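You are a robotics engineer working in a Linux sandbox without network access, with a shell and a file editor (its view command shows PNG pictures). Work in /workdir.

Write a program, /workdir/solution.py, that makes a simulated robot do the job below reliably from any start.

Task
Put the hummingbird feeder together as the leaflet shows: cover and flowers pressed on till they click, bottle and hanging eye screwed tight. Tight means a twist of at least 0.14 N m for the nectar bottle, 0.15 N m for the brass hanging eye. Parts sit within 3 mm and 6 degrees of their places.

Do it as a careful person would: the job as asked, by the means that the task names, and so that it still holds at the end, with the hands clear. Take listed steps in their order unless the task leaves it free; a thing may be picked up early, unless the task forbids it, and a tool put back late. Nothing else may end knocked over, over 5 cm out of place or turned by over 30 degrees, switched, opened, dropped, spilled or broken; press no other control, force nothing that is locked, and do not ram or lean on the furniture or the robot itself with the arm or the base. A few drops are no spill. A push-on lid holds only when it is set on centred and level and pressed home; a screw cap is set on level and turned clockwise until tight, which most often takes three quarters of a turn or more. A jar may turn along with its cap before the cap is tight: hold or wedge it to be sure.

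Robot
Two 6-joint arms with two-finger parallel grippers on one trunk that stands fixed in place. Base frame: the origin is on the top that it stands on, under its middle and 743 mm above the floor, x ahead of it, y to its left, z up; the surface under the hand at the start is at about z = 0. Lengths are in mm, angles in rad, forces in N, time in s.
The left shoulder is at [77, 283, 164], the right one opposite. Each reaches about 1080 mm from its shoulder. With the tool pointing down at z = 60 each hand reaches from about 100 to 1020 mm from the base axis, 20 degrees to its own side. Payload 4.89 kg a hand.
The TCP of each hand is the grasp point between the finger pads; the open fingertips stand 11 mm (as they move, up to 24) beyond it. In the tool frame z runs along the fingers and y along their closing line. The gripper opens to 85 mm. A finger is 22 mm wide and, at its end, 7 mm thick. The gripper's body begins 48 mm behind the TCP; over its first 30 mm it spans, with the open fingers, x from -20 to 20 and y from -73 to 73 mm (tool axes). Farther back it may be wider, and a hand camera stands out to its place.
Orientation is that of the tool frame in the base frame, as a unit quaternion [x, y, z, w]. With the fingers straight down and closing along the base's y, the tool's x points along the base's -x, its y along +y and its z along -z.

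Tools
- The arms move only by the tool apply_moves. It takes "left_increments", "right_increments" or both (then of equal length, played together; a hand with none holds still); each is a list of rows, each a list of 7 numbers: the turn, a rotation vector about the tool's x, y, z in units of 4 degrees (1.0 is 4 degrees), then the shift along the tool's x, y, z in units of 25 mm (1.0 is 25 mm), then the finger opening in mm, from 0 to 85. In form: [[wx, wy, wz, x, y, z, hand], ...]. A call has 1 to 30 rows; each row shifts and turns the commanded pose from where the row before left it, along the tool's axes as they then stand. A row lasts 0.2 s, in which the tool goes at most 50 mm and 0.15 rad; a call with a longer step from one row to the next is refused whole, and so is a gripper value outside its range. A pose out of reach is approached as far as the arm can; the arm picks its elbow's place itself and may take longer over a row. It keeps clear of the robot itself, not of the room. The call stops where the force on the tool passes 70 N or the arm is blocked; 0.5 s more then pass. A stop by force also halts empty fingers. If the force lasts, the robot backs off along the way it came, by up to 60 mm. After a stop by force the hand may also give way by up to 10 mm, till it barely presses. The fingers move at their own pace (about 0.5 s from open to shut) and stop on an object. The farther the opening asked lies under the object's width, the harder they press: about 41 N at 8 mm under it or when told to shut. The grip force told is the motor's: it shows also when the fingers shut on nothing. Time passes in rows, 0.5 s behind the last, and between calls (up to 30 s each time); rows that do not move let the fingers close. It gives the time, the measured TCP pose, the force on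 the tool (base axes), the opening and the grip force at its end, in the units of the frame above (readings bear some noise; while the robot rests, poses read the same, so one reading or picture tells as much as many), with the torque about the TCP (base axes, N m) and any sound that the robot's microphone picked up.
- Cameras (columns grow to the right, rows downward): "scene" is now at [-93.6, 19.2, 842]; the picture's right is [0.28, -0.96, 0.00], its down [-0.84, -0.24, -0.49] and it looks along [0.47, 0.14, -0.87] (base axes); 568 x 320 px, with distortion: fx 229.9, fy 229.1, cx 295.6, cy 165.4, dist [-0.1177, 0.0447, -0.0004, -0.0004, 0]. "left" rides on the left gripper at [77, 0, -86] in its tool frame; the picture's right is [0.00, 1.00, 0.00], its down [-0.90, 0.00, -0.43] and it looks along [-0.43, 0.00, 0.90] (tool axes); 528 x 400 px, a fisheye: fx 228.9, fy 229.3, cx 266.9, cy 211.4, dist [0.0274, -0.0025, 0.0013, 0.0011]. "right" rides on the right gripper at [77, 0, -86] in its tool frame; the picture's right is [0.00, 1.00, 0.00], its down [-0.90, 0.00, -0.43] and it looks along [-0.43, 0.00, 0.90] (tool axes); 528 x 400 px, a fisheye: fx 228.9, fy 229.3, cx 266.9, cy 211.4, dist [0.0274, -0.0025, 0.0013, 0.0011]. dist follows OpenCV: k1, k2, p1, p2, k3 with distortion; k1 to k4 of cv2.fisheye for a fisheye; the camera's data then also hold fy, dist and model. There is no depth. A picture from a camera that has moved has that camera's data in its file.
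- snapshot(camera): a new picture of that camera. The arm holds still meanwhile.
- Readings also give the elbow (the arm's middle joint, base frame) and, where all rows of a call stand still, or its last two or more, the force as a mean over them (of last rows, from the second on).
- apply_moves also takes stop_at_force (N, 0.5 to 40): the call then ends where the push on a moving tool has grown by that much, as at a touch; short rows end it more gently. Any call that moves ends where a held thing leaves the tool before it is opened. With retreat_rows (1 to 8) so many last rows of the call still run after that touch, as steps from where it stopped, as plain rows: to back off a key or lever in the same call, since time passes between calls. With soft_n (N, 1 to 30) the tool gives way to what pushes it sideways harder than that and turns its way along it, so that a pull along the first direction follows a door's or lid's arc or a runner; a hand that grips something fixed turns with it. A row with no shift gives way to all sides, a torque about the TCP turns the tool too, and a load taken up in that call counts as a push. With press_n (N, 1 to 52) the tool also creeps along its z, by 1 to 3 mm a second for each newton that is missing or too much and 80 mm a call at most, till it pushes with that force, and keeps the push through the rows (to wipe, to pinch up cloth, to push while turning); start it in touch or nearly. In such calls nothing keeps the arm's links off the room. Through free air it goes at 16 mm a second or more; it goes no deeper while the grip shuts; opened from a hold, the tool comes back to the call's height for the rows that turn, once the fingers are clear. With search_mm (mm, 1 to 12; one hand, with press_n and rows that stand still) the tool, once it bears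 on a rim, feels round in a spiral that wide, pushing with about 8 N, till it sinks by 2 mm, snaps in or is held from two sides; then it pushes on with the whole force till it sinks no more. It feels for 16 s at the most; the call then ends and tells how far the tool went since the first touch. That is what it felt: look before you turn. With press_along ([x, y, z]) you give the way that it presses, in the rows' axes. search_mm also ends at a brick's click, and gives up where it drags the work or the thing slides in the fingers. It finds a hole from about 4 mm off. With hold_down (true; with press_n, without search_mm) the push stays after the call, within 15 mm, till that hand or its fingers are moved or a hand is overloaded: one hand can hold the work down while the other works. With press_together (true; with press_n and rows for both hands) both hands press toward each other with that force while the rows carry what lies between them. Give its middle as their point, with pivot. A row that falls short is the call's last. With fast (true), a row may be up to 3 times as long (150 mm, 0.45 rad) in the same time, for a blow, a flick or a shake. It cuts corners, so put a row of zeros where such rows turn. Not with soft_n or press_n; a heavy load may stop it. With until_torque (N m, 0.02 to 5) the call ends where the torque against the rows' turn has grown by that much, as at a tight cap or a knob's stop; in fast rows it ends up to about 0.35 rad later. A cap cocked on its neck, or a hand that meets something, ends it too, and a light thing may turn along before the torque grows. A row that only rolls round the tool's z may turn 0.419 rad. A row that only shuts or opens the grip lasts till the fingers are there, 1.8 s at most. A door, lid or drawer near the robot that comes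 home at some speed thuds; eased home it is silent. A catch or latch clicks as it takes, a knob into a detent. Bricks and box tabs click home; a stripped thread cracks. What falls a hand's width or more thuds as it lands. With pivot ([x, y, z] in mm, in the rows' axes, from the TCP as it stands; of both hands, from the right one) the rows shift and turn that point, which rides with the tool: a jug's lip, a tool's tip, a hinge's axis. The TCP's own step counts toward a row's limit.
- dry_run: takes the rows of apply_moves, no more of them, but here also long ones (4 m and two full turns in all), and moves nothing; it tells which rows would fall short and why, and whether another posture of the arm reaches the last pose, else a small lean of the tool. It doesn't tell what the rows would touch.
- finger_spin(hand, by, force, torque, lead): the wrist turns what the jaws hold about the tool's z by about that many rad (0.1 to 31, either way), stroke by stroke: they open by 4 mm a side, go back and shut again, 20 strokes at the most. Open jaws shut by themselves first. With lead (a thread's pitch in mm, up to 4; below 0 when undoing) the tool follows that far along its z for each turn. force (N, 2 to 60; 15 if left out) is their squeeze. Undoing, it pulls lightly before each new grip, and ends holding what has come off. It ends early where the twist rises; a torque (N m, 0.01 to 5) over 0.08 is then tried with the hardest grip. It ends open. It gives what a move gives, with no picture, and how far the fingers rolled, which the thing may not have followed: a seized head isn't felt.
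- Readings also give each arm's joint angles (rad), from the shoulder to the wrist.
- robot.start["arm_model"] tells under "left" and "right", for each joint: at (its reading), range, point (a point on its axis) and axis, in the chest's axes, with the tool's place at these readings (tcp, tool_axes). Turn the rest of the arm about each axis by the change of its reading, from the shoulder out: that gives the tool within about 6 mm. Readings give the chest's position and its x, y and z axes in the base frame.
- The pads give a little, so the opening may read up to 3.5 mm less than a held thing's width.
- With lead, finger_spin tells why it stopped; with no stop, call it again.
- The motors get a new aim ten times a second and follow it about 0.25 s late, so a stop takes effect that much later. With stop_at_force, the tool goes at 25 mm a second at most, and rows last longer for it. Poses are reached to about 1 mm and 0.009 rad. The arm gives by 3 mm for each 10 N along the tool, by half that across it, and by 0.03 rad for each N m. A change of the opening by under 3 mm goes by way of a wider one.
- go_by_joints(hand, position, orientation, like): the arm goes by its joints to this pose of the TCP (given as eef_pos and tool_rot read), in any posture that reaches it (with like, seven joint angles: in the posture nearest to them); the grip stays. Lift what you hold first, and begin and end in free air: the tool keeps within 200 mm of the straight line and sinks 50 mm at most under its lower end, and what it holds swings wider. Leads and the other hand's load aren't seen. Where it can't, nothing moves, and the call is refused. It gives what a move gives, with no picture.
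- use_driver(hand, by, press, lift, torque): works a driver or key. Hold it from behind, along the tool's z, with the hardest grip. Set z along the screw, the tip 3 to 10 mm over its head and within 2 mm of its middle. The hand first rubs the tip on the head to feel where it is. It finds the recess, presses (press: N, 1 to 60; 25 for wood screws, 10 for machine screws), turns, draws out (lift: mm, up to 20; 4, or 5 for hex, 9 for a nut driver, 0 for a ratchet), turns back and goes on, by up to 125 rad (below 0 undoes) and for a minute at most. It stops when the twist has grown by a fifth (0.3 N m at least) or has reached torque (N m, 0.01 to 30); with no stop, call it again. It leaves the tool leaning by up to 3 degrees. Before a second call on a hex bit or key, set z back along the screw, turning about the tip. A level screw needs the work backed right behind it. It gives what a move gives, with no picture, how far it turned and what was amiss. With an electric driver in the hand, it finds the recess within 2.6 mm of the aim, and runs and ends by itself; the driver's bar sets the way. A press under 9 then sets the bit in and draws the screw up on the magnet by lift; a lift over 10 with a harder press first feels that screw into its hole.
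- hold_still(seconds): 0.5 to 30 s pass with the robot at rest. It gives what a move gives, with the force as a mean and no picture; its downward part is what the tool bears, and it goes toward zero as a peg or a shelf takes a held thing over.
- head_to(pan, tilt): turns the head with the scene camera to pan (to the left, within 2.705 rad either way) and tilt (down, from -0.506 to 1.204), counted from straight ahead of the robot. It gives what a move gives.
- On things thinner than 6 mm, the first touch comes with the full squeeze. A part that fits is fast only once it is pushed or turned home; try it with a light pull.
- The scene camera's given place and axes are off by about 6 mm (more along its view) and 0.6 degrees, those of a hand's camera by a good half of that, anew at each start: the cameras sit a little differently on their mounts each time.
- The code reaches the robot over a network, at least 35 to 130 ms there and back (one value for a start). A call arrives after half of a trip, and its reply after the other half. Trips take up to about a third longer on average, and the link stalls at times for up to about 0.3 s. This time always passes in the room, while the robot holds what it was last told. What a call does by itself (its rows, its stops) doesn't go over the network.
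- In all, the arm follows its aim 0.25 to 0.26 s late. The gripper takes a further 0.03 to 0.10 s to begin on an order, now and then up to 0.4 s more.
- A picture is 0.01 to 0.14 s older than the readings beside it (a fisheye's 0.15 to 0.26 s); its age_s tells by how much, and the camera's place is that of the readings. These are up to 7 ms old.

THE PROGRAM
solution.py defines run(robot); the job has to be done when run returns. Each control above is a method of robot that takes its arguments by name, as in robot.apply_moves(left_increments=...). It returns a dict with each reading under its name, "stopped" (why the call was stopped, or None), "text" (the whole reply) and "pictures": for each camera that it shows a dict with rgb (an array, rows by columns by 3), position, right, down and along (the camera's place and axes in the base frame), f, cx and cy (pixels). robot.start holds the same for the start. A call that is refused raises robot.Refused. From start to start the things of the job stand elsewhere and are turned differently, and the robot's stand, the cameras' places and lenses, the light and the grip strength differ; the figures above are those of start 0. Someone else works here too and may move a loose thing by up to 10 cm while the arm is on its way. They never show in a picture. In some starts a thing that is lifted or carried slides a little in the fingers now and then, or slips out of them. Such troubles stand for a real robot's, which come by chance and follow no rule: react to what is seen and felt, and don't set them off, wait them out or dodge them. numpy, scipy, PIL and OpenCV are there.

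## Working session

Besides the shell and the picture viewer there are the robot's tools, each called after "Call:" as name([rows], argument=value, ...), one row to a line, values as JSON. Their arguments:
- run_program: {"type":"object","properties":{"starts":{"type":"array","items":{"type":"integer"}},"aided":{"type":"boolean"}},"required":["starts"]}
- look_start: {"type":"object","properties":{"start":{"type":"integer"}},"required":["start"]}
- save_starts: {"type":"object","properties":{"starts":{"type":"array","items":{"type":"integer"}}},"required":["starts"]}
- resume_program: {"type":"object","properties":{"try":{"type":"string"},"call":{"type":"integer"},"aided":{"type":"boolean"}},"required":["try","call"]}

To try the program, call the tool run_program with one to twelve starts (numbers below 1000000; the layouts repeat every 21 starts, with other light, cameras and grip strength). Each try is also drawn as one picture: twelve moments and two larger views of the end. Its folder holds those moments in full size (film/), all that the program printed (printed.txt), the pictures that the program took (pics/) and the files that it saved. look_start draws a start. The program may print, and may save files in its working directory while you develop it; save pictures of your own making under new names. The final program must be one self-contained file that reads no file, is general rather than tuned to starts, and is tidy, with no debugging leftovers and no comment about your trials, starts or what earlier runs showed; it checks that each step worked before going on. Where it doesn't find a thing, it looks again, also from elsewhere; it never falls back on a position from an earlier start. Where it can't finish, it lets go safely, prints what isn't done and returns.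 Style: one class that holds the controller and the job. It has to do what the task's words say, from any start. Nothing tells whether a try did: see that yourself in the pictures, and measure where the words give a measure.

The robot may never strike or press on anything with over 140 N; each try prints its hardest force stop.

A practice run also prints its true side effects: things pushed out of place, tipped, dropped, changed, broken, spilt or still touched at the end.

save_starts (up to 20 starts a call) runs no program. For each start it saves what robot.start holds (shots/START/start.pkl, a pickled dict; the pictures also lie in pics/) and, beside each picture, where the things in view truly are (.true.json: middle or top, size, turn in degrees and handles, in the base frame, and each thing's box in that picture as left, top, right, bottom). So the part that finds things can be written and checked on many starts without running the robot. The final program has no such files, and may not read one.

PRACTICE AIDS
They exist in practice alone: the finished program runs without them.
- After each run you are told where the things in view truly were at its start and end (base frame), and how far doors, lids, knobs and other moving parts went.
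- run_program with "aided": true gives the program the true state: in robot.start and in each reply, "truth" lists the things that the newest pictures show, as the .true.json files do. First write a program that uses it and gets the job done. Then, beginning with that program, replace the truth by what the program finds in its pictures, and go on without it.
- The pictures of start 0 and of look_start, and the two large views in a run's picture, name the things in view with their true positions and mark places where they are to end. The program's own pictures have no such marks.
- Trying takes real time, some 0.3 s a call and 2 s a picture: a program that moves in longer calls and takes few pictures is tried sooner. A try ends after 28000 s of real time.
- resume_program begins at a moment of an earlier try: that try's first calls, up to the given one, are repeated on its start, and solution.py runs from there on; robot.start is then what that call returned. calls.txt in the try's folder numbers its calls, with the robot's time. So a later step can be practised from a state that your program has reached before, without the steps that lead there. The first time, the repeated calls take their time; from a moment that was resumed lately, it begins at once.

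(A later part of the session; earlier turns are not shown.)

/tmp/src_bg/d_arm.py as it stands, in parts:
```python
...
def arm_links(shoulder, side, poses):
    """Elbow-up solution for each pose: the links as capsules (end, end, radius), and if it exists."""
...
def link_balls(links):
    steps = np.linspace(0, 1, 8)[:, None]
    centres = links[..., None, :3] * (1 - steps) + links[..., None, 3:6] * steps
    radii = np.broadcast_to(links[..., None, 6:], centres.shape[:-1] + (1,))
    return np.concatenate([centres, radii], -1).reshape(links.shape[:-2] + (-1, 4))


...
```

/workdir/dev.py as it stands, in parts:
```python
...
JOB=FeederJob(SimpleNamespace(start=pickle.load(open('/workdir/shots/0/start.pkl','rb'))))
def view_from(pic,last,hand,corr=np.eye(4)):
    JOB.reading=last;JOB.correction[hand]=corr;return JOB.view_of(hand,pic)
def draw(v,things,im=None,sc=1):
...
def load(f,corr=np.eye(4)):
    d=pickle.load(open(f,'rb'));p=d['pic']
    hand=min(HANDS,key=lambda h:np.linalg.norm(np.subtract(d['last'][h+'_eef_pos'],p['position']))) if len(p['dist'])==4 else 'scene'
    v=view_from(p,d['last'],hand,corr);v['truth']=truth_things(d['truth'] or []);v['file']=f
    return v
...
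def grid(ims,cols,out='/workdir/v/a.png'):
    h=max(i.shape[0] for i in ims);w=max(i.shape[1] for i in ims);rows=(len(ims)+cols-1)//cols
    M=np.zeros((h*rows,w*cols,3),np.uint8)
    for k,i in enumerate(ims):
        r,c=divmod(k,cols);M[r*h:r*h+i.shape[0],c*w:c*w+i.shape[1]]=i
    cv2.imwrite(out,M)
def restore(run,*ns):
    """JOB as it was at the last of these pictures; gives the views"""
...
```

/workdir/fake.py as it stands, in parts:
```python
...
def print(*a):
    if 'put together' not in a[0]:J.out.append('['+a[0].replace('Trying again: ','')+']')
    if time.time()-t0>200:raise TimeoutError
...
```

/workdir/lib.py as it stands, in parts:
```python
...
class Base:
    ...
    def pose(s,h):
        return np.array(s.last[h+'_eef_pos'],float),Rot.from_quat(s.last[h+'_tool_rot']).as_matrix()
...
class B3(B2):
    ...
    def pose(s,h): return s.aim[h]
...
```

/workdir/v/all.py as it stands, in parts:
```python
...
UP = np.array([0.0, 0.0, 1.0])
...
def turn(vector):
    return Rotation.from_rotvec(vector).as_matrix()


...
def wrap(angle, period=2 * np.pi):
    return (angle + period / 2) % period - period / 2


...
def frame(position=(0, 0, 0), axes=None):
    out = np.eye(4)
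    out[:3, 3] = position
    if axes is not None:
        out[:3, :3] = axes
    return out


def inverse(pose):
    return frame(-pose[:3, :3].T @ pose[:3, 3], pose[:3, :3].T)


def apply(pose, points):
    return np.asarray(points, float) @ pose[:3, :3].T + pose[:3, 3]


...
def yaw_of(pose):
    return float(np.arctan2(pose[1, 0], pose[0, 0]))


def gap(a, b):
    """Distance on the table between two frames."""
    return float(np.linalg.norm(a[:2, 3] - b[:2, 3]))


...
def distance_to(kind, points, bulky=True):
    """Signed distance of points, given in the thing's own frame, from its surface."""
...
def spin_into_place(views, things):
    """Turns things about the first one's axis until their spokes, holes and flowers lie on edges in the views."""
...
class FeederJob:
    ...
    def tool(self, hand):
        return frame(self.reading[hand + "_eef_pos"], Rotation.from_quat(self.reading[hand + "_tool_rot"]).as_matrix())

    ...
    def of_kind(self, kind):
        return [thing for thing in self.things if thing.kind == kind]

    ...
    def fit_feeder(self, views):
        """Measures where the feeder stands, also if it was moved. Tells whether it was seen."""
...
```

```bash
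cd /workdir && ./sm.sh 036 | sed 's/ held([^)]*)([^)]*) err([^)]*) t[01]\( dyaw[-0-9]*\)\?//g' | grep -v "feeder True.*moved[0-9.]* err.*t0 dyaw[-0-9]*\( rod.*)\)\?$" | grep -v "CAL\|SURVEY \[\]\|flower r w2[67].. lean0 \['snap'\] lows2  -> True [01]" | cut -c1-400
```

```text
== /workdir/runs/036_start43
124s p16 cover r w38.0 lean0 ['snap'] lows2  -> True 0.0 @146
  !! Trying again: no room to grip the feeding flower
257s p30 flower r w26.8 lean0 ['snap'] lows3  -> True 0.4 @284
  !! Trying again: no room to grip the feeding flower
  !! Trying again: no room to grip the feeding flower
  !! Trying again: no room to grip the feeding flower
  !! Trying again: no room to grip the feeding flower
  !! Trying again: no room to grip the feeding flower
  !! Trying again: no room to grip the feeding flower
  !! Trying again: no room to grip the feeding flower
== /workdir/runs/036_start44
128s p16 cover r w39.0 lean0 ['snap'] lows2  -> True -0.0 @149
165s p20 flower r w27.7 lean0 ['snap'] lows3  -> True 0.2 @190
332s p36 cup r w47.1 lean23 PUT cup (301.6 368.8 0.5) tilt0
368s p39 bottle r w5.6 lean0 lows1 .15/4.2 .16/4.1 .16/5.0 .22/2.7 .18/3.2 .21/3.0 -> True 0.2 @439
482s p49 roof l w26.0 lean0 lows3  -> True 0.5 @514
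543s p53 cup r w47.7 lean11 lows3  -> True -0.9 @575
598s p57 eye l w6.0 lean0
  731s p59 feeder False (359.2 156.6) moved0.0 err(-1.8 16.6 -6.6) t6 dyaw-20 rod(358.7 157.0) ['pop']
  !! Trying again: the hanging eye slipped out of the fingers
  745s p60 feeder True (359.3 137.9) moved18.7 err(1.3 -1.1 -0.6) t0 dyaw-20 rod(358.8 138.1) lows2  -> True 0.0 @745 ['snap,
  776s p61 NOTE poke right 4 True
  776s p61 NOTE poke right 1 True ['snap']
  800s p61 NOTE poke right 1 False
832s p62 eye l w5.9 lean0 lows0 .14/4.3 .17/2.5 .19/3.5 .23/5.7 .20/3.6 -> True -0.0 @844
  !! The feeder is put together.
== /workdir/runs/036_start49
128s p16 cover r w39.3 lean0 ['snap'] lows2  -> True -0.0 @150
215s p25 flower r w27.5 lean44 held(0.2 -0.0 0.1)(0.0 -0.3 -0.0) err(0.3 0.3 0.6) t85 PUT flower (495.7 25.4 0.9) tilt0
294s p33 flower r w27.4 lean25 held(0.0 -0.0 -0.1)(0.0 0.6 -0.0) err(-0.1 0.2 0.1) t51 PUT flower (495.0 25.3 0.7) tilt0
424s p44 cup r w47.5 lean23 PUT cup (89.2 193.5 0.0) tilt0
461s p47 bottle r w5.8 lean0 lows1 .14/4.7 .12/5.1 .18/4.3 .15/4.2 .18/4.4 .20/4.8 .19/2.4 .09/2.6 .11/3.6 .19/2.1 .23/3.0 -> True 0.2 @538
590s p57 roof l w25.3 lean0 lows3  -> True 0.3 @628
691s p61 cup r w47.8 lean0 lows4  -> True -0.5 @724
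743s p65 eye l w5.8 lean0 ['pop'] lows4 .08/4.3 .11/2.8 .11/3.9 .08/4.8 .12/3.6 .11/2.2 .13/3.1 .11/5.6 -> True -0.1 @887
  !! Trying again: the hanging eye is not home yet ['snap']
  912s p69 NOTE poke right 4 False
930s p70 eye l w6.0 lean0 lows0 .14/4.8 .16/5.7 .17/6.3 .19/4.1 .16/3.9 .14/2.9 .27/6.7 -> True -0.6 @945
  !! The feeder is put together.
== /workdir/runs/036_start52
122s p16 cover r w39.5 lean11 ['snap'] lows3  -> True 0.2 @147
162s p20 flower r w27.8 lean0 ['snap'] lows2  -> True 2.5 @185
202s p24 flower r w27.6 lean0 ['snap'] lows3  -> True 0.8 @228
245s p28 flower r w27.2 lean0 ['snap'] lows3  -> True 0.5 @271
333s p36 bottle r w5.3 lean0 lows1 .14/4.3 .10/4.1 .11/5.1 .24/5.2 .22/3.7 .27/7.2 -> True 0.1 @411
455s p46 roof l w25.4 lean0 lows3  -> True -0.1 @488
519s p50 cup r w47.6 lean11 lows4  -> True -0.8 @553
577s p54 eye r w5.9 lean0 ['pop'] lows2 .08/4.9 .05/5.9 .09/6.6 .08/3.6 .19/3.4 .17/3.5 .18/4.1 .09/4.1 .09/2.9 .13/3.1 .17/3.3 .19/2.3 .19/6.2 .21/5.8 .13/3.6 .24/6.0 -> True -0.6 @743
  760s p58 NOTE poke right 4 True ['snap']
  776s p58 NOTE poke right 1 False
  !! The feeder is put together.
== /workdir/runs/036_start53
124s p16 cover r w39.9 lean0 ['snap'] lows2  -> True -0.0 @145
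160s p20 flower r w27.6 lean0 ['snap'] lows3  -> True 0.9 @186
241s p28 flower r w27.1 lean0 ['snap'] lows2  -> True 3.2 @263
  !! Trying again: the feeding flower is not home yet ['pop']
277s p31 flower r w27.0 lean0 ['snap'] lows4  -> True -0.4 @296
386s p42 cup l w48.0 lean34 PUT cup (433.7 246.2 -0.1) tilt0
427s p45 bottle r w5.6 lean0 lows1 .14/4.1 .13/4.4 .13/1.6 .19/4.1 .21/2.9 .23/3.5 -> True -0.0 @499
518s p51 roof l w25.5 lean0 lows3  -> True -0.0 @553
573s p55 cup r w47.6 lean0 lows3  -> True -0.1 @600
633s p59 eye r w5.8 lean0 lows2 .08/4.6 .06/4.4 .16/5.9 .13/3.4 .12/1.9 .23/3.0 .14/4.0 .16/3.5 .17/2.6 .19/3.7 .27/6.4 -> True -0.9 @774
  !! The feeder is put together.
== /workdir/runs/036_start55
117s p16 cover r w40.0 lean0 ['snap'] lows2  -> True 0.3 @139
238s p28 flower r w27.4 lean0 ['snap'] lows4  -> True 0.1 @274
344s p37 cup r w48.0 lean34 PUT cup (274.7 364.5 1.4) tilt0
389s p40 bottle r w5.8 lean0 lows1 .14/7.6 .13/4.8 .23/5.2 .20/4.2 .25/5.0 -> True 0.4 @462
507s p50 roof l w25.3 lean0 lows3  -> True 0.3 @542
574s p54 cup r w47.1 lean0 lows3  -> True 0.0 @605
626s p58 eye l w6.3 lean0 ['pop'] lows2  -> True 2.5 @715
  !! Trying again: the hanging eye is not home yet
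  724s p61 feeder False (322.0 149.1) moved0.0 err(2.0 0.1 -1.6) t0 dyaw-35 rod(321.4 149.4)
  741s p62 NOTE poke right 4 True
  759s p62 NOTE poke right 1 True
  759s p62 NOTE poke right 1 True
  781s p62 NOTE poke right 1 True
  814s p62 NOTE poke right 1 True
  846s p63 NOTE poke left 4 True
  870s p63 NOTE poke left 1 True ['snap']
  899s p63 NOTE poke left 1 False
922s p64 eye l w6.0 lean0 lows0 .07/5.2 .10/2.3 .08/2.8 .05/2.9 .02/2.6 .10/6.1 .17/3.9 .23/3.7 .20/4.1 .21/3.9 -> True -0.1 @993
  !! The feeder is put together.
== /workdir/runs/036_start58
123s p16 cover r w39.3 lean0
  125s p16 STOP stopped in row 8 (right hand): the held thing left the tool; the commanded pose is now the measured one
  !! Trying again: the feeder cover slipped out of the fingers
141s p18 cover r w38.8 lean0 ['snap'] lows2  -> True 0.0 @162
302s p35 flower r w27.4 lean9 held(-0.2 -0.5 -1.0)(-0.0 0.2 -0.0) err(-0.7 -1.3 1.2) t85 PUT flower (222.5 -19.2 3.9) tilt32
348s p39 flower r w27.8 lean25 held(-0.3 -0.1 -1.0)(-0.0 -0.1 -0.0) err(0.1 -0.9 0.3) t51 PUT flower (483.2 97.4 2.0) tilt0
420s p46 bottle r w5.7 lean0 lows1 .15/4.2 .16/2.4 .08/2.9 .16/1.9 .21/4.0 .16/2.7 .14/3.1 .19/5.3 .13/4.1 .15/4.2 .22/4.0 .22/3.7 -> True 0.1 @501
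550s p56 roof l w23.9 lean11 lows5  -> True -0.4 @596
618s p60 cup r w46.7 lean0 lows3  -> True -0.3 @647
672s p64 eye r w5.8 lean0 lows2 .06/4.0 .07/4.5 .10/4.9 .03/5.6 .09/4.7 .05/2.2 .07/5.6 .08/5.3 .13/5.9 .16/5.4 .09/3.8 .08/3.0 .14/3.5 .16/3.7 .16/2.8 .17/4.3 .09/3.5 .25/4.7 .23/5.7 -> True 0.1 @819
  !! The feeder is put together.
== /workdir/runs/036_start60
104s p14 cover r w38.8 lean0 ['snap'] lows3  -> True -0.2 @141
  !! Trying again: the fingers did not shut on the feeding flower
  276s p33 rec flower 1 False (503.5 103.2 0.0) tilt0 moved0.0 err(-69.5 -65.8 0.3) t49
  279s p34 rec flower 1 False (503.5 103.2 0.0) tilt0 moved0.0 err(-69.5 -65.8 0.3) t49
  285s p35 rec flower 1 True (279.6 60.9 33.3) tilt0 moved227.8 err(4.6 3.9 7.6) t0
  289s p36 rec flower 1 True (210.9 65.0 32.0) tilt0 moved68.9 err(-0.1 -0.0 6.2) t0
302s p37 flower r w27.6 lean0 ['pop'] ['snap'] lows2  -> True 0.9 @325
  347s p40 NOTE poke right 4 True
  366s p40 NOTE poke right 1 True
  384s p40 NOTE poke right 1 True
  384s p40 NOTE poke right 1 True
  401s p40 NOTE poke right 1 True
  414s p40 NOTE the left upper arm leant on something, up to 4 N
  446s p45 NOTE poke left 4 True
  463s p45 NOTE poke left 1 True
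  463s p45 NOTE poke left 1 True
  463s p45 NOTE poke left 1 True
  463s p45 NOTE poke left 1 True
500s p47 bottle r w5.9 lean0 lows1 .14/5.0 .17/4.1 .17/5.6 .16/6.3 .20/3.5 .26/3.0 -> True 0.5 @579
  601s p52 NOTE poke right 4 True
  624s p52 NOTE poke right 1 True
  624s p52 NOTE poke right 1 True
  654s p52 NOTE poke right 1 True
  680s p52 NOTE poke right 1 True
  710s p53 NOTE poke left 4 True
  725s p53 NOTE poke left 1 True
  725s p53 NOTE poke left 1 True
  725s p53 NOTE poke left 1 True
  725s p53 NOTE poke left 1 True
759s p55 roof r w25.8 lean0 lows3  -> True 0.3 @796
  820s p58 NOTE poke right 4 True
  838s p58 NOTE poke right 1 True
  838s p58 NOTE poke right 1 True
  864s p58 NOTE poke right 1 True
  891s p58 NOTE poke right 1 True
  921s p59 NOTE poke left 4 True
  936s p59 NOTE poke left 1 True
  936s p59 NOTE poke left 1 True
  936s p59 NOTE poke left 1 True
  936s p59 NOTE poke left 1 True
965s p61 cup r w46.8 lean0 lows4  -> True -0.2 @996
  1025s p64 NOTE poke right 4 True
  1041s p64 NOTE poke right 1 True
  1041s p64 NOTE poke right 1 True
  1069s p64 NOTE poke right 1 True
  1095s p64 NOTE poke right 1 True
  1127s p65 NOTE poke left 4 True
  1142s p65 NOTE poke left 1 True
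  1142s p65 NOTE poke left 1 True
  1142s p65 NOTE poke left 1 True
  1142s p65 NOTE poke left 1 True
1179s p67 eye r w6.0 lean0 ['pop'] lows3 .08/4.7 .07/4.1 .11/4.9 .05/5.1 .12/6.4 .15/3.5 .15/3.4 .14/4.2 .11/4.2 .13/3.3 .13/3.9 .06/3.3 .15/2.7 .17/3.0 .16/4.1 .12/4.0 .11/3.9 .18/6.5 .10/7.0 .17/6.2 .11/4.1 .17/4.2 .17/6.3 .15/6.3 .16/3.8 .27/5.6 -> True -0.6 @1356 ['snap']
  1387s p71 NOTE poke right 4 True
  1404s p71 NOTE poke right 1 True
  1404s p71 NOTE poke right 1 True
  1436s p71 NOTE poke right 1 True
  1464s p71 NOTE poke right 1 True
```

```bash
cd /workdir && for s in 44 55 53; do echo == $s; sed -n '/FEEL eye/,$p' runs/036_start$s/log.txt | cut -d' ' -f1,5- | grep -v "tw 0.06\|low f" | cut -c1-120 | head -$([ $s = 53 ] && echo 22 || echo 26); done; echo == 52; grep "INSPECT" runs/036_start52/log.txt | cut -d' ' -f1,5- | cut -c1-130;  echo == 53; grep -A14 "INSPECT flower True 3.2" runs/036_start53/log.txt | cut -d' ' -f1,4- | cut -c1-130
```

```text
== 44
614s FEEL eye (358.7 157.0 219.5)
632s   tw 5.42 roll-1.29 T-0.01 (358.4 156.0 222.9) (1.2 1.6 0.8) 
635s   tw 1.46 roll-2.75 T0.01 (357.6 155.9 222.6) (0.5 -2.4 2.7) 
642s   wb w12.1 roll0.39 (358.2 156.8 222.2) (0.2 -0.3 -0.5) T0.01
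648s   tw 3.14 roll-2.75 T0.02 (358.5 156.0 223.1) (0.6 -0.9 0.1) 
654s   wb w12.4 roll0.39 (358.0 156.5 222.9) (0.8 -2.0 0.1) T0.01
659s   tw 3.14 roll-2.75 T0.01 (358.6 157.2 223.2) (0.6 -0.4 0.1) 
664s   wb w12.0 roll0.39 (357.7 156.7 223.1) (0.5 0.0 -0.7) T-0.03
670s   tw 3.14 roll-2.75 T0.03 (357.8 156.2 223.3) (-1.6 2.0 0.8) 
675s   wb w12.6 roll0.39 (358.9 157.2 222.9) (0.2 2.2 -0.4) T-0.01
681s   tw 3.14 roll-2.75 T0.01 (356.7 157.3 222.1) (-0.7 0.6 0.1) 
686s   wb w12.1 roll0.39 (357.1 156.9 222.6) (-0.6 1.5 0.7) T0.00
691s   tw 3.14 roll-2.74 T0.03 (358.5 156.1 222.8) (2.2 -1.3 -0.5) 
698s   wb w12.6 roll0.39 (356.8 156.5 221.4) (0.0 -2.4 1.1) T0.00
704s   tw 3.14 roll-2.75 T0.04 (358.6 156.1 221.5) (-0.4 2.3 0.5) 
709s   wb w12.1 roll0.39 (359.1 156.4 221.8) (0.2 2.3 -0.4) T0.03
715s   tw 3.14 roll-2.76 T0.02 (358.4 156.6 221.9) (1.8 -1.6 2.8) 
721s   wb w12.1 roll0.39 (357.5 156.6 221.2) (-1.8 -0.3 0.4) T-0.06
726s   tw 3.14 roll-2.75 T0.04 (358.2 156.9 221.2) (1.8 -1.0 0.9) 
731s  feeder False (359.2 156.6) moved0.0 err(-1.8 16.6 -6.6) t6 dyaw-20 rod(358.7 157.0)
738s HEARD ['pop']
Trying eye slipped out of the fingers
745s  feeder True (359.3 137.9) moved18.7 err(1.3 -1.1 -0.6) t0 dyaw-20 rod(358.8 138.1)
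745s INSPECT eye True 0.0 err(0.9 0.3 -0.1) t0 dyaw29 [('dish', -165.0), ('cover', -164.0)]
753s  feeder True (357.8 137.8) moved1.6 err(-0.2 -1.2 -0.6) t0 dyaw-21 rod(357.5 138.0)
773s HEARD ['snap, pop']
== 55
636s FEEL eye (331.8 154.4 219.5)
655s   tw 5.40 roll-1.30 T0.04 (330.4 152.1 222.8) (-0.7 -2.5 3.3) 
658s   tw 1.45 roll-2.75 T-0.04 (331.3 155.0 222.9) (0.0 2.5 0.3) 
664s   wb w12.3 roll0.39 (331.2 153.9 222.9) (-0.4 0.8 0.4) T0.02
670s   tw 3.14 roll-2.75 T0.04 (331.2 153.7 223.3) (-0.7 1.9 -0.6) 
675s   wb w12.5 roll0.40 (331.0 153.4 222.5) (-1.1 1.5 -0.1) T0.05
680s   tw 3.15 roll-2.76 T0.04 (332.0 152.4 222.8) (0.7 -1.2 0.1) 
687s   wb w11.8 roll0.38 (330.5 152.3 221.9) (-0.5 -1.8 0.1) T0.01
693s   tw 3.13 roll-2.74 T0.02 (331.3 153.2 223.8) (-1.8 0.0 2.0) 
698s   wb w12.1 roll0.40 (331.2 153.3 222.4) (0.0 1.2 1.0) T-0.03
706s HEARD ['pop']
706s   tw 3.15 roll-2.75 T-0.01 (331.7 152.7 225.3) (-2.9 -0.4 8.8) 
715s  feeder True (322.0 149.1) moved11.6 err(2.0 0.1 -1.6) t0 dyaw-35 rod(321.4 149.4)
715s INSPECT eye True 2.5 err(0.3 0.5 0.4) t0 dyaw37 [('dish', 178.0), ('cover', -2.0)]
Trying eye is not home yet
724s  feeder False (322.0 149.1) moved0.0 err(2.0 0.1 -1.6) t0 dyaw-35 rod(321.4 149.4)
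728s  feeder True (321.3 150.3) moved1.3 err(1.3 1.3 -1.6) t0 dyaw-35 rod(320.4 151.9)
741s NOTE poke right 4 True
759s NOTE poke right 1 True
759s NOTE poke right 1 True
781s NOTE poke right 1 True
814s NOTE poke right 1 True
831s  feeder True (321.4 151.6) moved1.3 err(0.4 0.6 -0.6) t0 dyaw-35 rod(321.3 152.3)
846s NOTE poke left 4 True
870s NOTE poke left 1 True
896s HEARD ['snap']
== 53
641s FEEL eye (276.4 93.1 219.5)
657s   tw 5.38 roll-1.40 T-0.03 (275.8 93.0 222.5) (-2.3 -0.9 2.8) 
660s   tw 1.35 roll-2.75 T0.04 (276.6 93.8 222.5) (-2.2 2.6 2.0) 
666s   wb w12.3 roll0.40 (276.8 92.1 222.5) (-0.8 -0.5 -0.3) T0.01
672s   tw 3.15 roll-2.76 T0.00 (276.4 92.7 222.5) (2.2 -1.0 -0.2) 
677s   wb w12.0 roll0.39 (276.9 93.3 222.2) (1.6 -0.7 1.7) T-0.01
683s   tw 3.14 roll-2.75 T0.04 (276.2 92.8 222.4) (0.9 1.2 0.4) 
688s   wb w12.8 roll0.39 (276.4 92.4 222.6) (1.0 -1.5 0.7) T-0.04
693s   tw 3.14 roll-2.75 T0.02 (277.0 94.0 222.4) (1.5 1.1 -0.2) 
699s   wb w12.1 roll0.39 (276.2 93.0 222.6) (1.0 -0.2 0.9) T0.03
704s   tw 3.14 roll-2.75 T0.04 (276.8 93.3 222.6) (-2.4 0.2 0.3) 
709s   wb w11.9 roll0.39 (276.0 93.2 222.5) (-2.0 0.6 0.4) T-0.01
715s   tw 3.14 roll-2.75 T0.00 (277.1 92.5 222.6) (-2.3 -1.4 2.0) 
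721s   wb w12.8 roll0.39 (276.2 92.1 222.4) (-1.9 -0.2 1.4) T0.01
726s   tw 3.14 roll-2.75 T0.01 (276.8 92.5 222.0) (0.1 2.7 -0.1) 
732s   wb w11.0 roll0.40 (276.4 92.9 222.4) (-2.0 0.8 0.3) T0.01
737s   tw 3.15 roll-2.75 T0.08 (277.1 93.1 221.7) (0.1 -1.1 -0.1) 
744s   wb w12.0 roll0.38 (276.2 93.5 220.9) (3.3 -0.1 0.0) T0.02
749s   tw 3.13 roll-2.29 T0.05 (276.9 92.4 220.7) (0.6 1.0 0.2) stop
753s  feeder True (278.0 87.7) moved5.2 err(-1.0 0.7 -0.6) t0 dyaw-11 rod(277.7 88.0)
756s   wb w5.9 roll1.11 (278.1 88.5 220.0) (0.8 0.3 0.1) T0.02
774s  feeder True (277.4 87.2) moved0.8 err(-0.6 0.2 -0.6) t0 dyaw1 rod(276.8 87.6)
== 52
147s INSPECT cover True 0.2 err(0.6 0.4 -0.4) t0 dyaw1 [('dish', -88.0), ('cover', -178.0)]
185s INSPECT flower True 2.5 err(0.3 0.6 1.8) t0 [('dish', -87.0), ('cover', -177.0)]
228s INSPECT flower True 0.8 err(0.5 0.5 0.0) t0 [('dish', -88.0), ('cover', -178.0)]
271s INSPECT flower True 0.5 err(0.9 0.1 -0.3) t0 [('dish', -88.0), ('cover', -178.0)]
311s INSPECT flower True 0.4 err(0.7 0.2 -0.4) t0 [('dish', -88.0), ('cover', -178.0)]
411s INSPECT bottle True 0.1 err(1.0 0.3 0.1) t0 [('dish', -113.0), ('cover', 158.0)]
488s INSPECT roof True -0.1 err(1.4 0.1 -0.9) t0 [('dish', -113.0), ('cover', 158.0)]
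553s INSPECT cup True -0.8 err(0.8 0.6 -0.3) t0 [('dish', -113.0), ('cover', 158.0)]
743s INSPECT eye True -0.6 err(0.9 0.2 -0.8) t0 dyaw-1 [('dish', -113.0), ('cover', -61.0)]
== 53
263s p30 INSPECT flower True 3.2 err(0.2 0.0 2.4) t0 [('dish', -90.0), ('cover', -90.0)]
Trying feeding flower is not home yet
266s p31  feeder True (280.2 91.0) moved0.1 err(0.2 -0.0 -0.6) t0 dyaw0
277s p31 HEARD ['pop']
277s p31 GRIP flower right w27.0 lean0 roll-0.3 (0.5 0.0 18.7)
278s p31 HEARD ['snap']
278s p31   low f4.0 (326.0 91.5 28.3) stop (1.8 1.0 0.3)
282s p31   low f5.5 (326.1 91.5 28.4) stop (-0.2 0.4 0.1)
285s p31   low f7.0 (326.0 91.6 28.4) stop (0.4 -0.2 0.0)
288s p31   low f9.0 (326.0 91.8 28.4) stop (0.6 0.8 0.8)
296s p32  feeder True (280.1 91.6) moved0.7 err(0.1 -0.4 -0.6) t0 dyaw-0
296s p32 INSPECT flower True -0.4 err(0.1 0.1 -1.1) t0 [('dish', -90.0), ('cover', -89.0)]
299s p33  rec flower 1 True (222.8 -172.2 0.0) tilt0 moved1.6 err(0.8 -0.2 0.3) t0
303s p34  rec flower 2 True (222.5 -172.3 -0.0) tilt0 moved0.3 err(0.5 -0.3 0.2) t0
313s p34 GRIP flower right w27.3 lean0 roll-0.3 (-0.3 0.0 19.2)
```

```bash
cd /workdir && cat dev.py | head -40; grep "rec flower\|SURVEY" runs/036_start43/log.txt | cut -d' ' -f1,4- | cut -c1-200 | sed -n '1p;6,12p'; grep -B3 -A8 "did not shut" runs/036_start60/log.txt | cut -d' ' -f1,4- | cut -c1-120
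```

```text
import pickle,json,glob,os,sys,time
open('/workdir/v/all.py','w').write(''.join(open(f).read() for f in sorted(glob.glob('/workdir/src/*.py'))));exec(compile(open('/workdir/v/all.py').read(),'/workdir/v/all.py','exec'))
np.set_printoptions(precision=2,suppress=True,linewidth=170)
HEIGHT=dict(dish=30,cover=27,flower=21,bottle=192,roof=35,cup=28,eye=45,block=20,leaflet=265)
def truth_things(ts):
    out=[]
    for t in ts:
        k=t['name'].split()[-1]
        c=np.array(t['centre'],float)
        z=c[2]-HEIGHT[k]/2
        out.append(dict(kind=k,pose=frame([c[0],c[1],0 if abs(z)<.8 else z],turn(UP*np.radians(t['yaw']))),tilt=t['tilt'],centre=c))
    return out
JOB=FeederJob(SimpleNamespace(start=pickle.load(open('/workdir/shots/0/start.pkl','rb'))))
def view_from(pic,last,hand,corr=np.eye(4)):
    JOB.reading=last;JOB.correction[hand]=corr;return JOB.view_of(hand,pic)
def draw(v,things,im=None,sc=1):
    im=cv2.resize(bgr(v),None,fx=sc,fy=sc,interpolation=cv2.INTER_CUBIC) if im is None else im
    for k,p in things:
        if k=='leaflet':P=wire(np.array([[-210,-96,0],[210,-96,0],[210,44,265],[-210,44,265],[-210,-96,0.]]),10)[0]
        elif k=='block':P=solids(k)[0][1]
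        else:
            P=edges_of(k,apply(inverse(p),v['pose'][:3,3]))[0];P=P[~hidden(apply(p,P),v['pose'][:3,3],[SimpleNamespace(kind=k,pose=p)])]
        for q in (project(v,apply(p,P))+.5)*sc-.5:
            if abs(q).max()<1e4:cv2.circle(im,tuple(np.round(q).astype(int)),0 if sc<3 else 1,(255,255,0),-1)
    return im
def load(f,corr=np.eye(4)):
    d=pickle.load(open(f,'rb'));p=d['pic']
    hand=min(HANDS,key=lambda h:np.linalg.norm(np.subtract(d['last'][h+'_eef_pos'],p['position']))) if len(p['dist'])==4 else 'scene'
    v=view_from(p,d['last'],hand,corr);v['truth']=truth_things(d['truth'] or []);v['file']=f
    return v
def start_views(s):
    st=pickle.load(open(f'/workdir/shots/{s}/start.pkl','rb'));th={}
    for c in ['scene','left','right']:
        for t in json.load(open(f'/workdir/shots/{s}/pics/000_{c}.true.json'))['things']: th[(t['name'],tuple(t['centre']))]=t
    return [view_from(st['pictures'][c],st,c) for c in ['scene','left','right']],truth_things(th.values())
def bgr(v): return np.clip(v['rgb'][:,:,::-1],0,255).astype(np.uint8)
def grid(ims,cols,out='/workdir/v/a.png'):
    h=max(i.shape[0] for i in ims);w=max(i.shape[1] for i in ims);rows=(len(ims)+cols-1)//cols
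    M=np.zeros((h*rows,w*cols,3),np.uint8)
    for k,i in enumerate(ims):
94s p14 SURVEY [] dis(218,140) lea(637,445 y-110) blo(299,-68) cov(309,408) roo(311,607) cup(214,277) bot(461,-41) flo(383,113) flo(186,-132) flo(447,242) eye(449,459) flo(377,-6)
198s p25  rec flower 1 True (445.7 243.7 0.0) tilt0 moved2.1 err(0.7 0.7 0.3) t0
201s p26  rec flower 2 True (445.1 243.5 -0.0) tilt0 moved0.6 err(0.1 0.5 0.2) t0
240s p29  rec flower 1 True (186.5 -132.3 0.0) tilt0 moved1.1 err(0.5 0.7 0.3) t0
244s p30  rec flower 2 True (186.0 -132.6 -0.0) tilt0 moved0.6 err(-0.0 0.4 0.2) t0
312s p37  rec flower 1 True (364.6 -2.8 12.3) tilt87 moved1.0 err(-1.5 -0.0 0.8) t86
317s p38  rec flower 2 True (364.0 -2.1 12.3) tilt87 moved0.8 err(-2.1 0.1 0.8) t86
320s p39  rec flower 1 True (364.4 -3.2 12.3) tilt87 moved1.2 err(-1.5 0.0 0.8) t86
214s p26 INSPECT flower True 1.0 err(0.2 0.5 0.3) t0 [('dish', 41.0), ('cover', 38.0)]
217s p27  rec flower 1 True (503.6 103.2 0.0) tilt0 moved1.7 err(0.6 0.2 0.3) t0
221s p28  rec flower 2 True (503.5 103.2 0.0) tilt0 moved0.1 err(0.5 0.2 0.3) t0
Trying fingers did not shut on the feeding flower
236s p29  rec flower 1 True (385.8 304.6 -0.0) tilt0 moved2.9 err(0.8 0.6 0.2) t0
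241s p30  rec flower 2 True (385.6 304.5 -0.0) tilt0 moved0.2 err(0.6 0.5 0.2) t0
251s p30 GRIP flower right w27.4 lean0 roll1.4 (0.1 0.0 19.3)
256s p31  held flower shift (-0.2 -0.1 -0.5) deg (-0.0 -0.0 0.0) err(0.3 0.6 -0.2) t0
256s p31  feeder True (239.3 28.6) moved0.6 err(0.3 0.6 -0.6) t0 dyaw0
258s p31 FEEL flower (210.7 64.7 25.0)
264s p31   low f4.0 (210.5 65.7 26.8)  (0.2 -1.4 -0.2)
266s p31 HEARD ['snap']
```

```bash
cd /workdir && sed -n '40,80p' dev.py; cat > t32.py <<'E'
exec(open('/workdir/dev.py').read())
ims=[]
for run,n in (('036_start43',37),('036_start43',38),('036_start60',33),('036_start60',34)):
    d=pickle.load(open(f'runs/{run}/{n:03d}.pkl','rb'));v=view_from(d['pic'],d['last'],d['hand'],d['corr'])
    ims.append(draw(v,[(k,p) for k,p,*_ in d['things'] if k in('block',)]))
    print([(t['name'][-6:],t['centre'],t['tilt'],t['yaw']) for t in d['truth'] if t['name'][-6:] in('flower',' block','bottle')],[(k,p[:3,3],np.degrees(yaw_of(p))) for k,p,*_ in d['things'] if k=='block'])
grid(ims,2)
E
python3 t32.py
```

```text
    for k,i in enumerate(ims):
        r,c=divmod(k,cols);M[r*h:r*h+i.shape[0],c*w:c*w+i.shape[1]]=i
    cv2.imwrite(out,M)
def restore(run,*ns):
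    """JOB as it was at the last of these pictures; gives the views"""
    d0=glob.glob(f'/workdir/runs/{run}*')[0] if not os.path.isdir(run) else run;V=[]
    for n in ns:
        d=pickle.load(open(f'{d0}/{n:03d}.pkl','rb'));JOB.things=[];JOB.feeder=[];JOB.held=None
        for k,p,f,h in d['things']:
            JOB.add(k,p);t=JOB.things[-1]
            if f:JOB.feeder.append(t)
            if h:JOB.held=t;t.in_hand=d['in_hand'];t.hand=d['hand'];t.width=d['last'][d['hand']+'_opening'];t.grip=GRIPS[k][0][0]*UP
        JOB.feeder.sort(key=lambda t:(('dish',)+ORDER).index(t.kind))
        v=view_from(d['pic'],d['last'],d['hand'],d['corr']);v['truth']=truth_things(d['truth']);V.append(v)
    return V
def nearest(kind,xy): return min(JOB.of_kind(kind),key=lambda t:np.linalg.norm(t.pose[:2,3]-xy))
def crop(v,things,at,half=100,sc=4):
    c=(project(v,np.array(at,float))*sc).astype(int);im=cv2.copyMakeBorder(draw(v,things,sc=sc),half,half,half,half,0)
    return im[c[1]:c[1]+2*half,c[0]:c[0]+2*half]
[('flower', [217.0, 186.0, 36.0], 0, -79.0), ('flower', [263.0, 140.0, 36.0], 0, 83.0), ('flower', [216.0, 94.0, 36.0], 0, 139.0), ('flower', [376.0, -5.0, 12.0], 86, 78.0), ('bottle', [459.0, -40.0, 96.0], 0, 5.0), (' block', [297.0, -69.0, 10.0], 0, -82.0)] [('block', array([297.4 , -70.06,  -0.  ]), np.float64(96.92078236865967))]
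[('flower', [217.0, 186.0, 36.0], 0, -79.0), ('flower', [263.0, 140.0, 36.0], 0, 83.0), ('flower', [216.0, 94.0, 36.0], 0, 139.0), ('flower', [376.0, -5.0, 12.0], 86, 78.0), ('bottle', [459.0, -40.0, 96.0], 0, 5.0), (' block', [297.0, -69.0, 10.0], 0, -82.0)] [('block', array([297.4 , -70.06,  -0.  ]), np.float64(96.92078236865967))]
[('flower', [211.0, 65.0, 36.0], 0, -3.0), ('flower', [573.0, 169.0, 10.0], 49, -64.0), ('flower', [203.0, 1.0, 36.0], 0, 151.0), ('flower', [275.0, 57.0, 36.0], 0, -64.0), ('bottle', [584.0, 211.0, 96.0], 0, -131.0), (' block', [396.0, 204.0, 10.0], 0, 46.0)] [('block', array([396.24, 204.37,  -0.  ]), np.float64(-133.74092808720863))]
[('flower', [211.0, 65.0, 36.0], 0, -3.0), ('flower', [573.0, 169.0, 10.0], 49, -64.0), ('flower', [203.0, 1.0, 36.0], 0, 151.0), ('flower', [275.0, 57.0, 36.0], 0, -64.0), ('bottle', [584.0, 211.0, 96.0], 0, -131.0), (' block', [396.0, 204.0, 10.0], 0, 46.0)] [('block', array([396.24, 204.37,  -0.  ]), np.float64(-133.74092808720863))]
```

View /workdir/v/a.png

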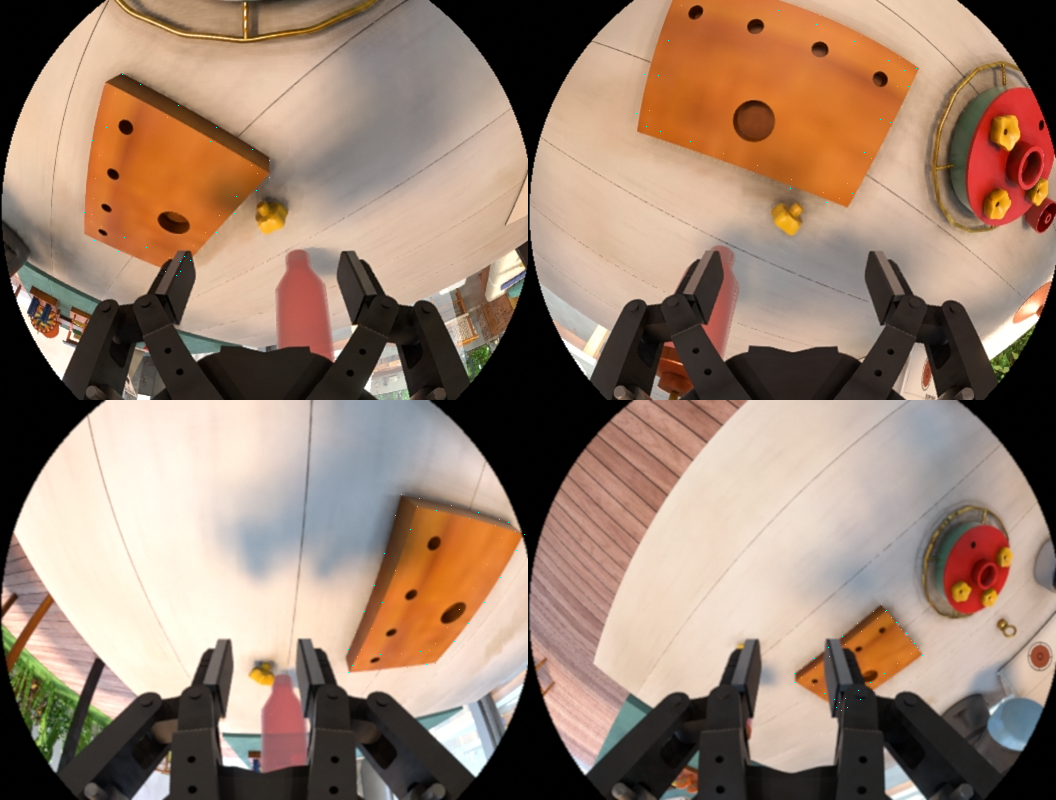

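```bash
cd /workdir && sed -n '/FEEL eye/,+6p' runs/036_start52/log.txt | cut -d' ' -f1,4- | cut -c1-120; grep -B2 -A2 "leant" runs/036_start60/log.txt | cut -c1-150; cat > t33.py <<'E'
exec(open('/workdir/dev.py').read())
for d0 in sorted(glob.glob('runs/036*')+glob.glob('runs/034*')):
  out=[]
  for f in sorted(glob.glob(d0+'/*.pkl')):
    d=pickle.load(open(f,'rb'))
    if not any(k=='roof' and fe for k,p,fe,h in d['things']) or d['hand']=='scene':continue
    V=restore(d0,int(f[-7:-4]));v=V[0];T={t['kind']:t for t in v['truth']}
    r=gap(v['pose'],JOB.feeder[0].pose)
    if r>450 or 'cover' not in T or 'dish' not in T or r<110:continue
    JOB.calibrated=d['cal'];JOB.fit_feeder(V)
    top=[t for t in JOB.feeder if t.kind in('cover','flower')]
    for t in top:t.pose=frame(top[0].pose[:3,3])@frame(axes=turn(UP*.5))@inverse(frame(top[0].pose[:3,3]))@t.pose
    spin_into_place(V,top);spin_into_place(V,JOB.feeder[:1])
    e=lambda t:np.degrees(wrap(yaw_of(t.pose)-yaw_of(T[t.kind]['pose']),np.pi/2))
    out.append(f'p{f[-6:-4]} r{r:.0f} z{v["pose"][2,3]:.0f}:{e(top[0]):.0f}/{e(JOB.feeder[0]):.0f}')
  print(d0[-11:],' '.join(out))
E
OMP_NUM_THREADS=1 python3 t33.py
```

```text
598s p55 FEEL eye (337.3 180.3 219.5)
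604s p55   low f2.5 (342.7 179.8 226.2) stop (-0.7 0.2 0.4)
610s p55 HEARD ['pop']
610s p55   low f2.5 (336.9 180.1 223.0) stop (-0.7 -0.2 -1.5)
617s p55   tw 5.35 roll-1.42 T0.02 (336.6 179.8 222.3) (-0.8 0.2 2.9) 
619s p55   tw 1.33 roll-2.75 T0.01 (336.9 180.4 222.1) (-2.5 -0.3 2.7) 
626s p55   wb w12.1 roll0.39 (336.7 179.6 222.2) (-0.2 -0.1 -0.1) T0.00
384s r530 c181 p40 NOTE poke right 1 True
401s r545 c189 p40 NOTE poke right 1 True
414s r555 c192 p40 NOTE the left upper arm leant on something, up to 4 N
415s r558 c194 p41  feeder True (240.2 31.6) moved3.4 err(1.2 3.6 -0.6) t0 dyaw0
418s r562 c196 p42  feeder True (237.1 31.8) moved3.2 err(-1.9 3.8 -0.6) t0 dyaw0
034_start49 p57 r175 z345:1/0 p58 r184 z144:-2/0 p59 r228 z188:-2/0 p61 r143 z337:-2/0 p62 r237 z159:28/0 p63 r300 z208:28/0 p65 r138 z382:1/-30 p67 r140 z379:1/22
034_start58 p54 r175 z344:-0/1 p55 r128 z145:28/2 p56 r170 z193:-10/-0 p58 r143 z341:0/1 p59 r188 z152:0/1 p60 r213 z203:-0/1 p62 r140 z376:2/0 p64 r140 z377:-2/0
034_start60 p42 r168 z336:0/-3 p43 r241 z142:19/4 p44 r265 z186:3/1 p46 r135 z338:0/0 p47 r193 z183:-1/0 p48 r167 z197:-1/1 p49 r214 z196:1/1 p51 r135 z372:1/36 p53 r133 z372:0/23
034_start68 p54 r172 z347:0/0 p55 r127 z140:5/0 p56 r151 z183:29/1 p58 r132 z336:3/31 p59 r194 z147:31/-27 p60 r263 z194:3/4 p62 r131 z369:0/-0
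036_start43 
036_start44 p51 r172 z341:2/1 p52 r159 z143:-1/-0 p53 r181 z201:1/-0 p55 r139 z338:1/12 p56 r203 z155:-0/0 p57 r235 z200:-1/-0 p60 r138 z376:0/4 p61 r204 z236:-1/-0 p63 r139 z376:1/43
036_start49 p59 r171 z348:1/-0 p60 r186 z145:-4/40 p61 r228 z188:-2/-0 p63 r142 z337:-0/-0 p64 r236 z160:28/-0 p65 r298 z207:28/-0 p68 r139 z382:1/22 p69 r211 z236:0/1 p71 r138 z383:-1/-43
036_start52 p48 r174 z348:-0/-13 p49 r254 z144:-2/8 p50 r274 z174:-2/0 p52 r139 z340:2/1 p53 r186 z151:-1/1 p54 r166 z201:-0/1 p57 r136 z375:2/-21 p58 r204 z237:1/-0
036_start53 p53 r171 z338:-1/1 p54 r122 z145:1/-0 p55 r143 z192:1/1 p57 r143 z341:0/29 p58 r178 z152:-1/0 p59 r142 z203:-22/0 p62 r142 z375:2/37
036_start55 p52 r171 z341:1/-0 p53 r160 z150:-0/-0 p54 r177 z195:-0/-0 p56 r142 z342:0/29 p57 r222 z152:29/0 p58 r276 z203:29/0 p60 r138 z376:1/-33 p61 r207 z242:-2/-0 p62 r295 z325:-2/-3 p63 r203 z241:1/3 p66 r136 z376:-1/-24
036_start58 p58 r176 z344:0/-4 p59 r135 z145:28/-0 p60 r177 z194:0/0 p62 r141 z340:0/0 p63 r180 z152:-0/-0 p64 r206 z202:0/0 p67 r139 z377:2/-30
036_start60 p57 r168 z336:-0/-3 p58 r227 z262:0/0 p59 r233 z266:0/0 p60 r239 z143:3/1 p61 r267 z186:2/1 p63 r136 z336:-1/-31 p64 r192 z228:0/0 p65 r233 z266:0/-0 p66 r156 z184:1/-1 p67 r205 z196:1/1 p70 r134 z372:1/-39 p71 r201 z236:1/5 p72 r207 z240:-1/11
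```

```bash
cd /workdir && sed -n '/^def arm_links/,/^def placed_balls/p' src/d_arm.py; sed -n '188,194p' runs/036_start60/calls.txt | cut -c1-160; cat > t34.py <<'E'
exec(open('/workdir/dev.py').read())
for n in (40,41,42):
    V=restore('runs/036_start60',n);r=JOB.reading
    print(n,r['left_eef_pos'],r['left_joint angles'] if 'left_joint angles' in r else [k for k in r if 'joint' in k],r['left_elbow'],r['right_eef_pos'],r['right_elbow'])
    L=arm_links(JOB.shoulder['left'],1.,JOB.tool('left')[None])[0];b=link_balls(L)[0]
    lf=JOB.of_kind('leaflet')[0];print(lf.pose[:3,3],np.degrees(yaw_of(lf.pose)))
    d=distance_to('leaflet',apply(inverse(lf.pose),b[:,:3]))-b[:,3];print(d.reshape(-1,8).min(1)[:5],L[0,:3])
E
python3 t34.py; ls runs/036_start60/pics | sed -n '40,46p'
```

```text
def arm_links(shoulder, side, poses):
    """Elbow-up solution for each pose: the links as capsules (end, end, radius), and if it exists."""
    position, tool_z = poses[:, :3, 3], poses[:, :3, 2]
    forward, inward, link = arm_plane(shoulder, side, position, tool_z)
    wrist3 = position - TOOL_LENGTH * tool_z
    wrist2 = wrist3 - WRIST_LINK * unit(link)
    wrist1 = wrist2 - (WRIST_OFFSET - 7) * inward
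    out, up = ((wrist1 - shoulder) * forward).sum(-1), wrist1[:, 2] - shoulder[2]
    bend = np.arccos(np.clip((out ** 2 + up ** 2 - UPPER_ARM ** 2 - FOREARM ** 2) / (2 * UPPER_ARM * FOREARM), -1, 1))
    pitch = np.arctan2(out, up) - np.arctan2(FOREARM * np.sin(bend), UPPER_ARM + FOREARM * np.cos(bend))
    elbow = shoulder + UPPER_ARM * (np.sin(pitch)[:, None] * forward + np.cos(pitch)[:, None] * UP)
    wrist_angle = pitch + bend + np.arctan2(link[:, 2], (link * forward).sum(-1))
    exists = ((np.linalg.norm((wrist3 - shoulder)[:, :2], axis=1) > WRIST_OFFSET + 25) & (bend > 0.35) & (bend < 2.8)
              & (pitch > -1.3) & (wrist_angle > -0.9) & (wrist_angle < 4.4) & (forward[:, 0] > -0.97)
              & (np.linalg.norm(link, axis=1) > 0.4) & (abs(roll_of(shoulder, side, poses)) < ROLL_LIMIT))
    top = np.broadcast_to(shoulder, position.shape)
    links = [(top - 150 * UP, top + 10 * UP, 68), (top, top + 150 * inward, 64),
             (top + 138 * inward, elbow + 138 * inward, 52), (elbow + 150 * inward, elbow, 62),
             (elbow + 7 * inward, wrist1, 46), (wrist1 - 15 * inward, wrist2, 44),
             (wrist2 - 20 * unit(link), wrist3, 44), (wrist3 - 10 * tool_z, position - 120 * tool_z, 42)]
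    return np.stack([np.column_stack([a, b, np.full(len(a), r)]) for a, b, r in links], 1), exists


def link_balls(links):
    steps = np.linspace(0, 1, 8)[:, None]
    centres = links[..., None, :3] * (1 - steps) + links[..., None, 3:6] * steps
    radii = np.broadcast_to(links[..., None, 6:], centres.shape[:-1] + (1,))
    return np.concatenate([centres, radii], -1).reshape(links.shape[:-2] + (-1, 4))


def placed_balls(poses, balls):
188 399.2 s apply_moves
189 401.4 s apply_moves
190 402.6 s apply_moves
191 407.0 s apply_moves
192 413.5 s apply_moves
193 415.1 s apply_moves
194 415.1 s snapshot
40 [550.1, 419.5, 538.1] [-0.274, 0.072, 0.0, 0.988, 1.058, 1.574, 0.002] [90.9, 422.0, 587.3] [200.6, -8.0, 135.6] [24.0, -459.7, 587.4]
[-203.3   185.98    0.  ] 49.010704565915766
[ 71.55  30.92  81.52 261.02 277.02] [[ 60.2  420.1   14.1   60.2  420.1  174.1   68.  ]
 [ 60.2  420.1  164.1  100.74 275.68 164.1   64.  ]
 [ 97.5  287.24 164.1  126.59 295.4  588.02  52.  ]]
41 [318.1, -16.8, 289.3] [0.768, 0.007, 0.0, 1.71, 1.712, 1.566, -2.894] [57.8, 412.8, 591.1] [502.1, -208.7, 538.5] [86.3, -410.2, 588.4]
[-203.3   185.98    0.  ] 49.010704565915766
[ 71.55 -39.26 -26.71 262.09 269.92] [[ 60.2  420.1   14.1   60.2  420.1  174.1   68.  ]
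 [ 60.2  420.1  164.1  -43.95 312.15 164.1   64.  ]
 [-35.61 320.78 164.1  -33.74 318.98 589.09  52.  ]]
42 [334.9, 57.1, 179.6] [0.506, 0.026, 0.0, 1.955, 1.763, 1.363, -2.396] [65.4, 410.9, 587.3] [502.1, -208.8, 538.5] [86.3, -410.2, 588.4]
[-203.3   185.98    0.  ] 49.010704565915766
[ 71.55 -12.86   4.75 261.96 255.61] [[ 60.2  420.1   14.1   60.2  420.1  174.1   68.  ]
 [ 60.2  420.1  164.1  -12.76 289.04 164.1   64.  ]
 [ -6.92 299.52 164.1    2.67 294.18 588.96  52.  ]]
055_right.png
068_right.json
068_right.png
071_right.json
071_right.png
074_right.json
074_right.png
```

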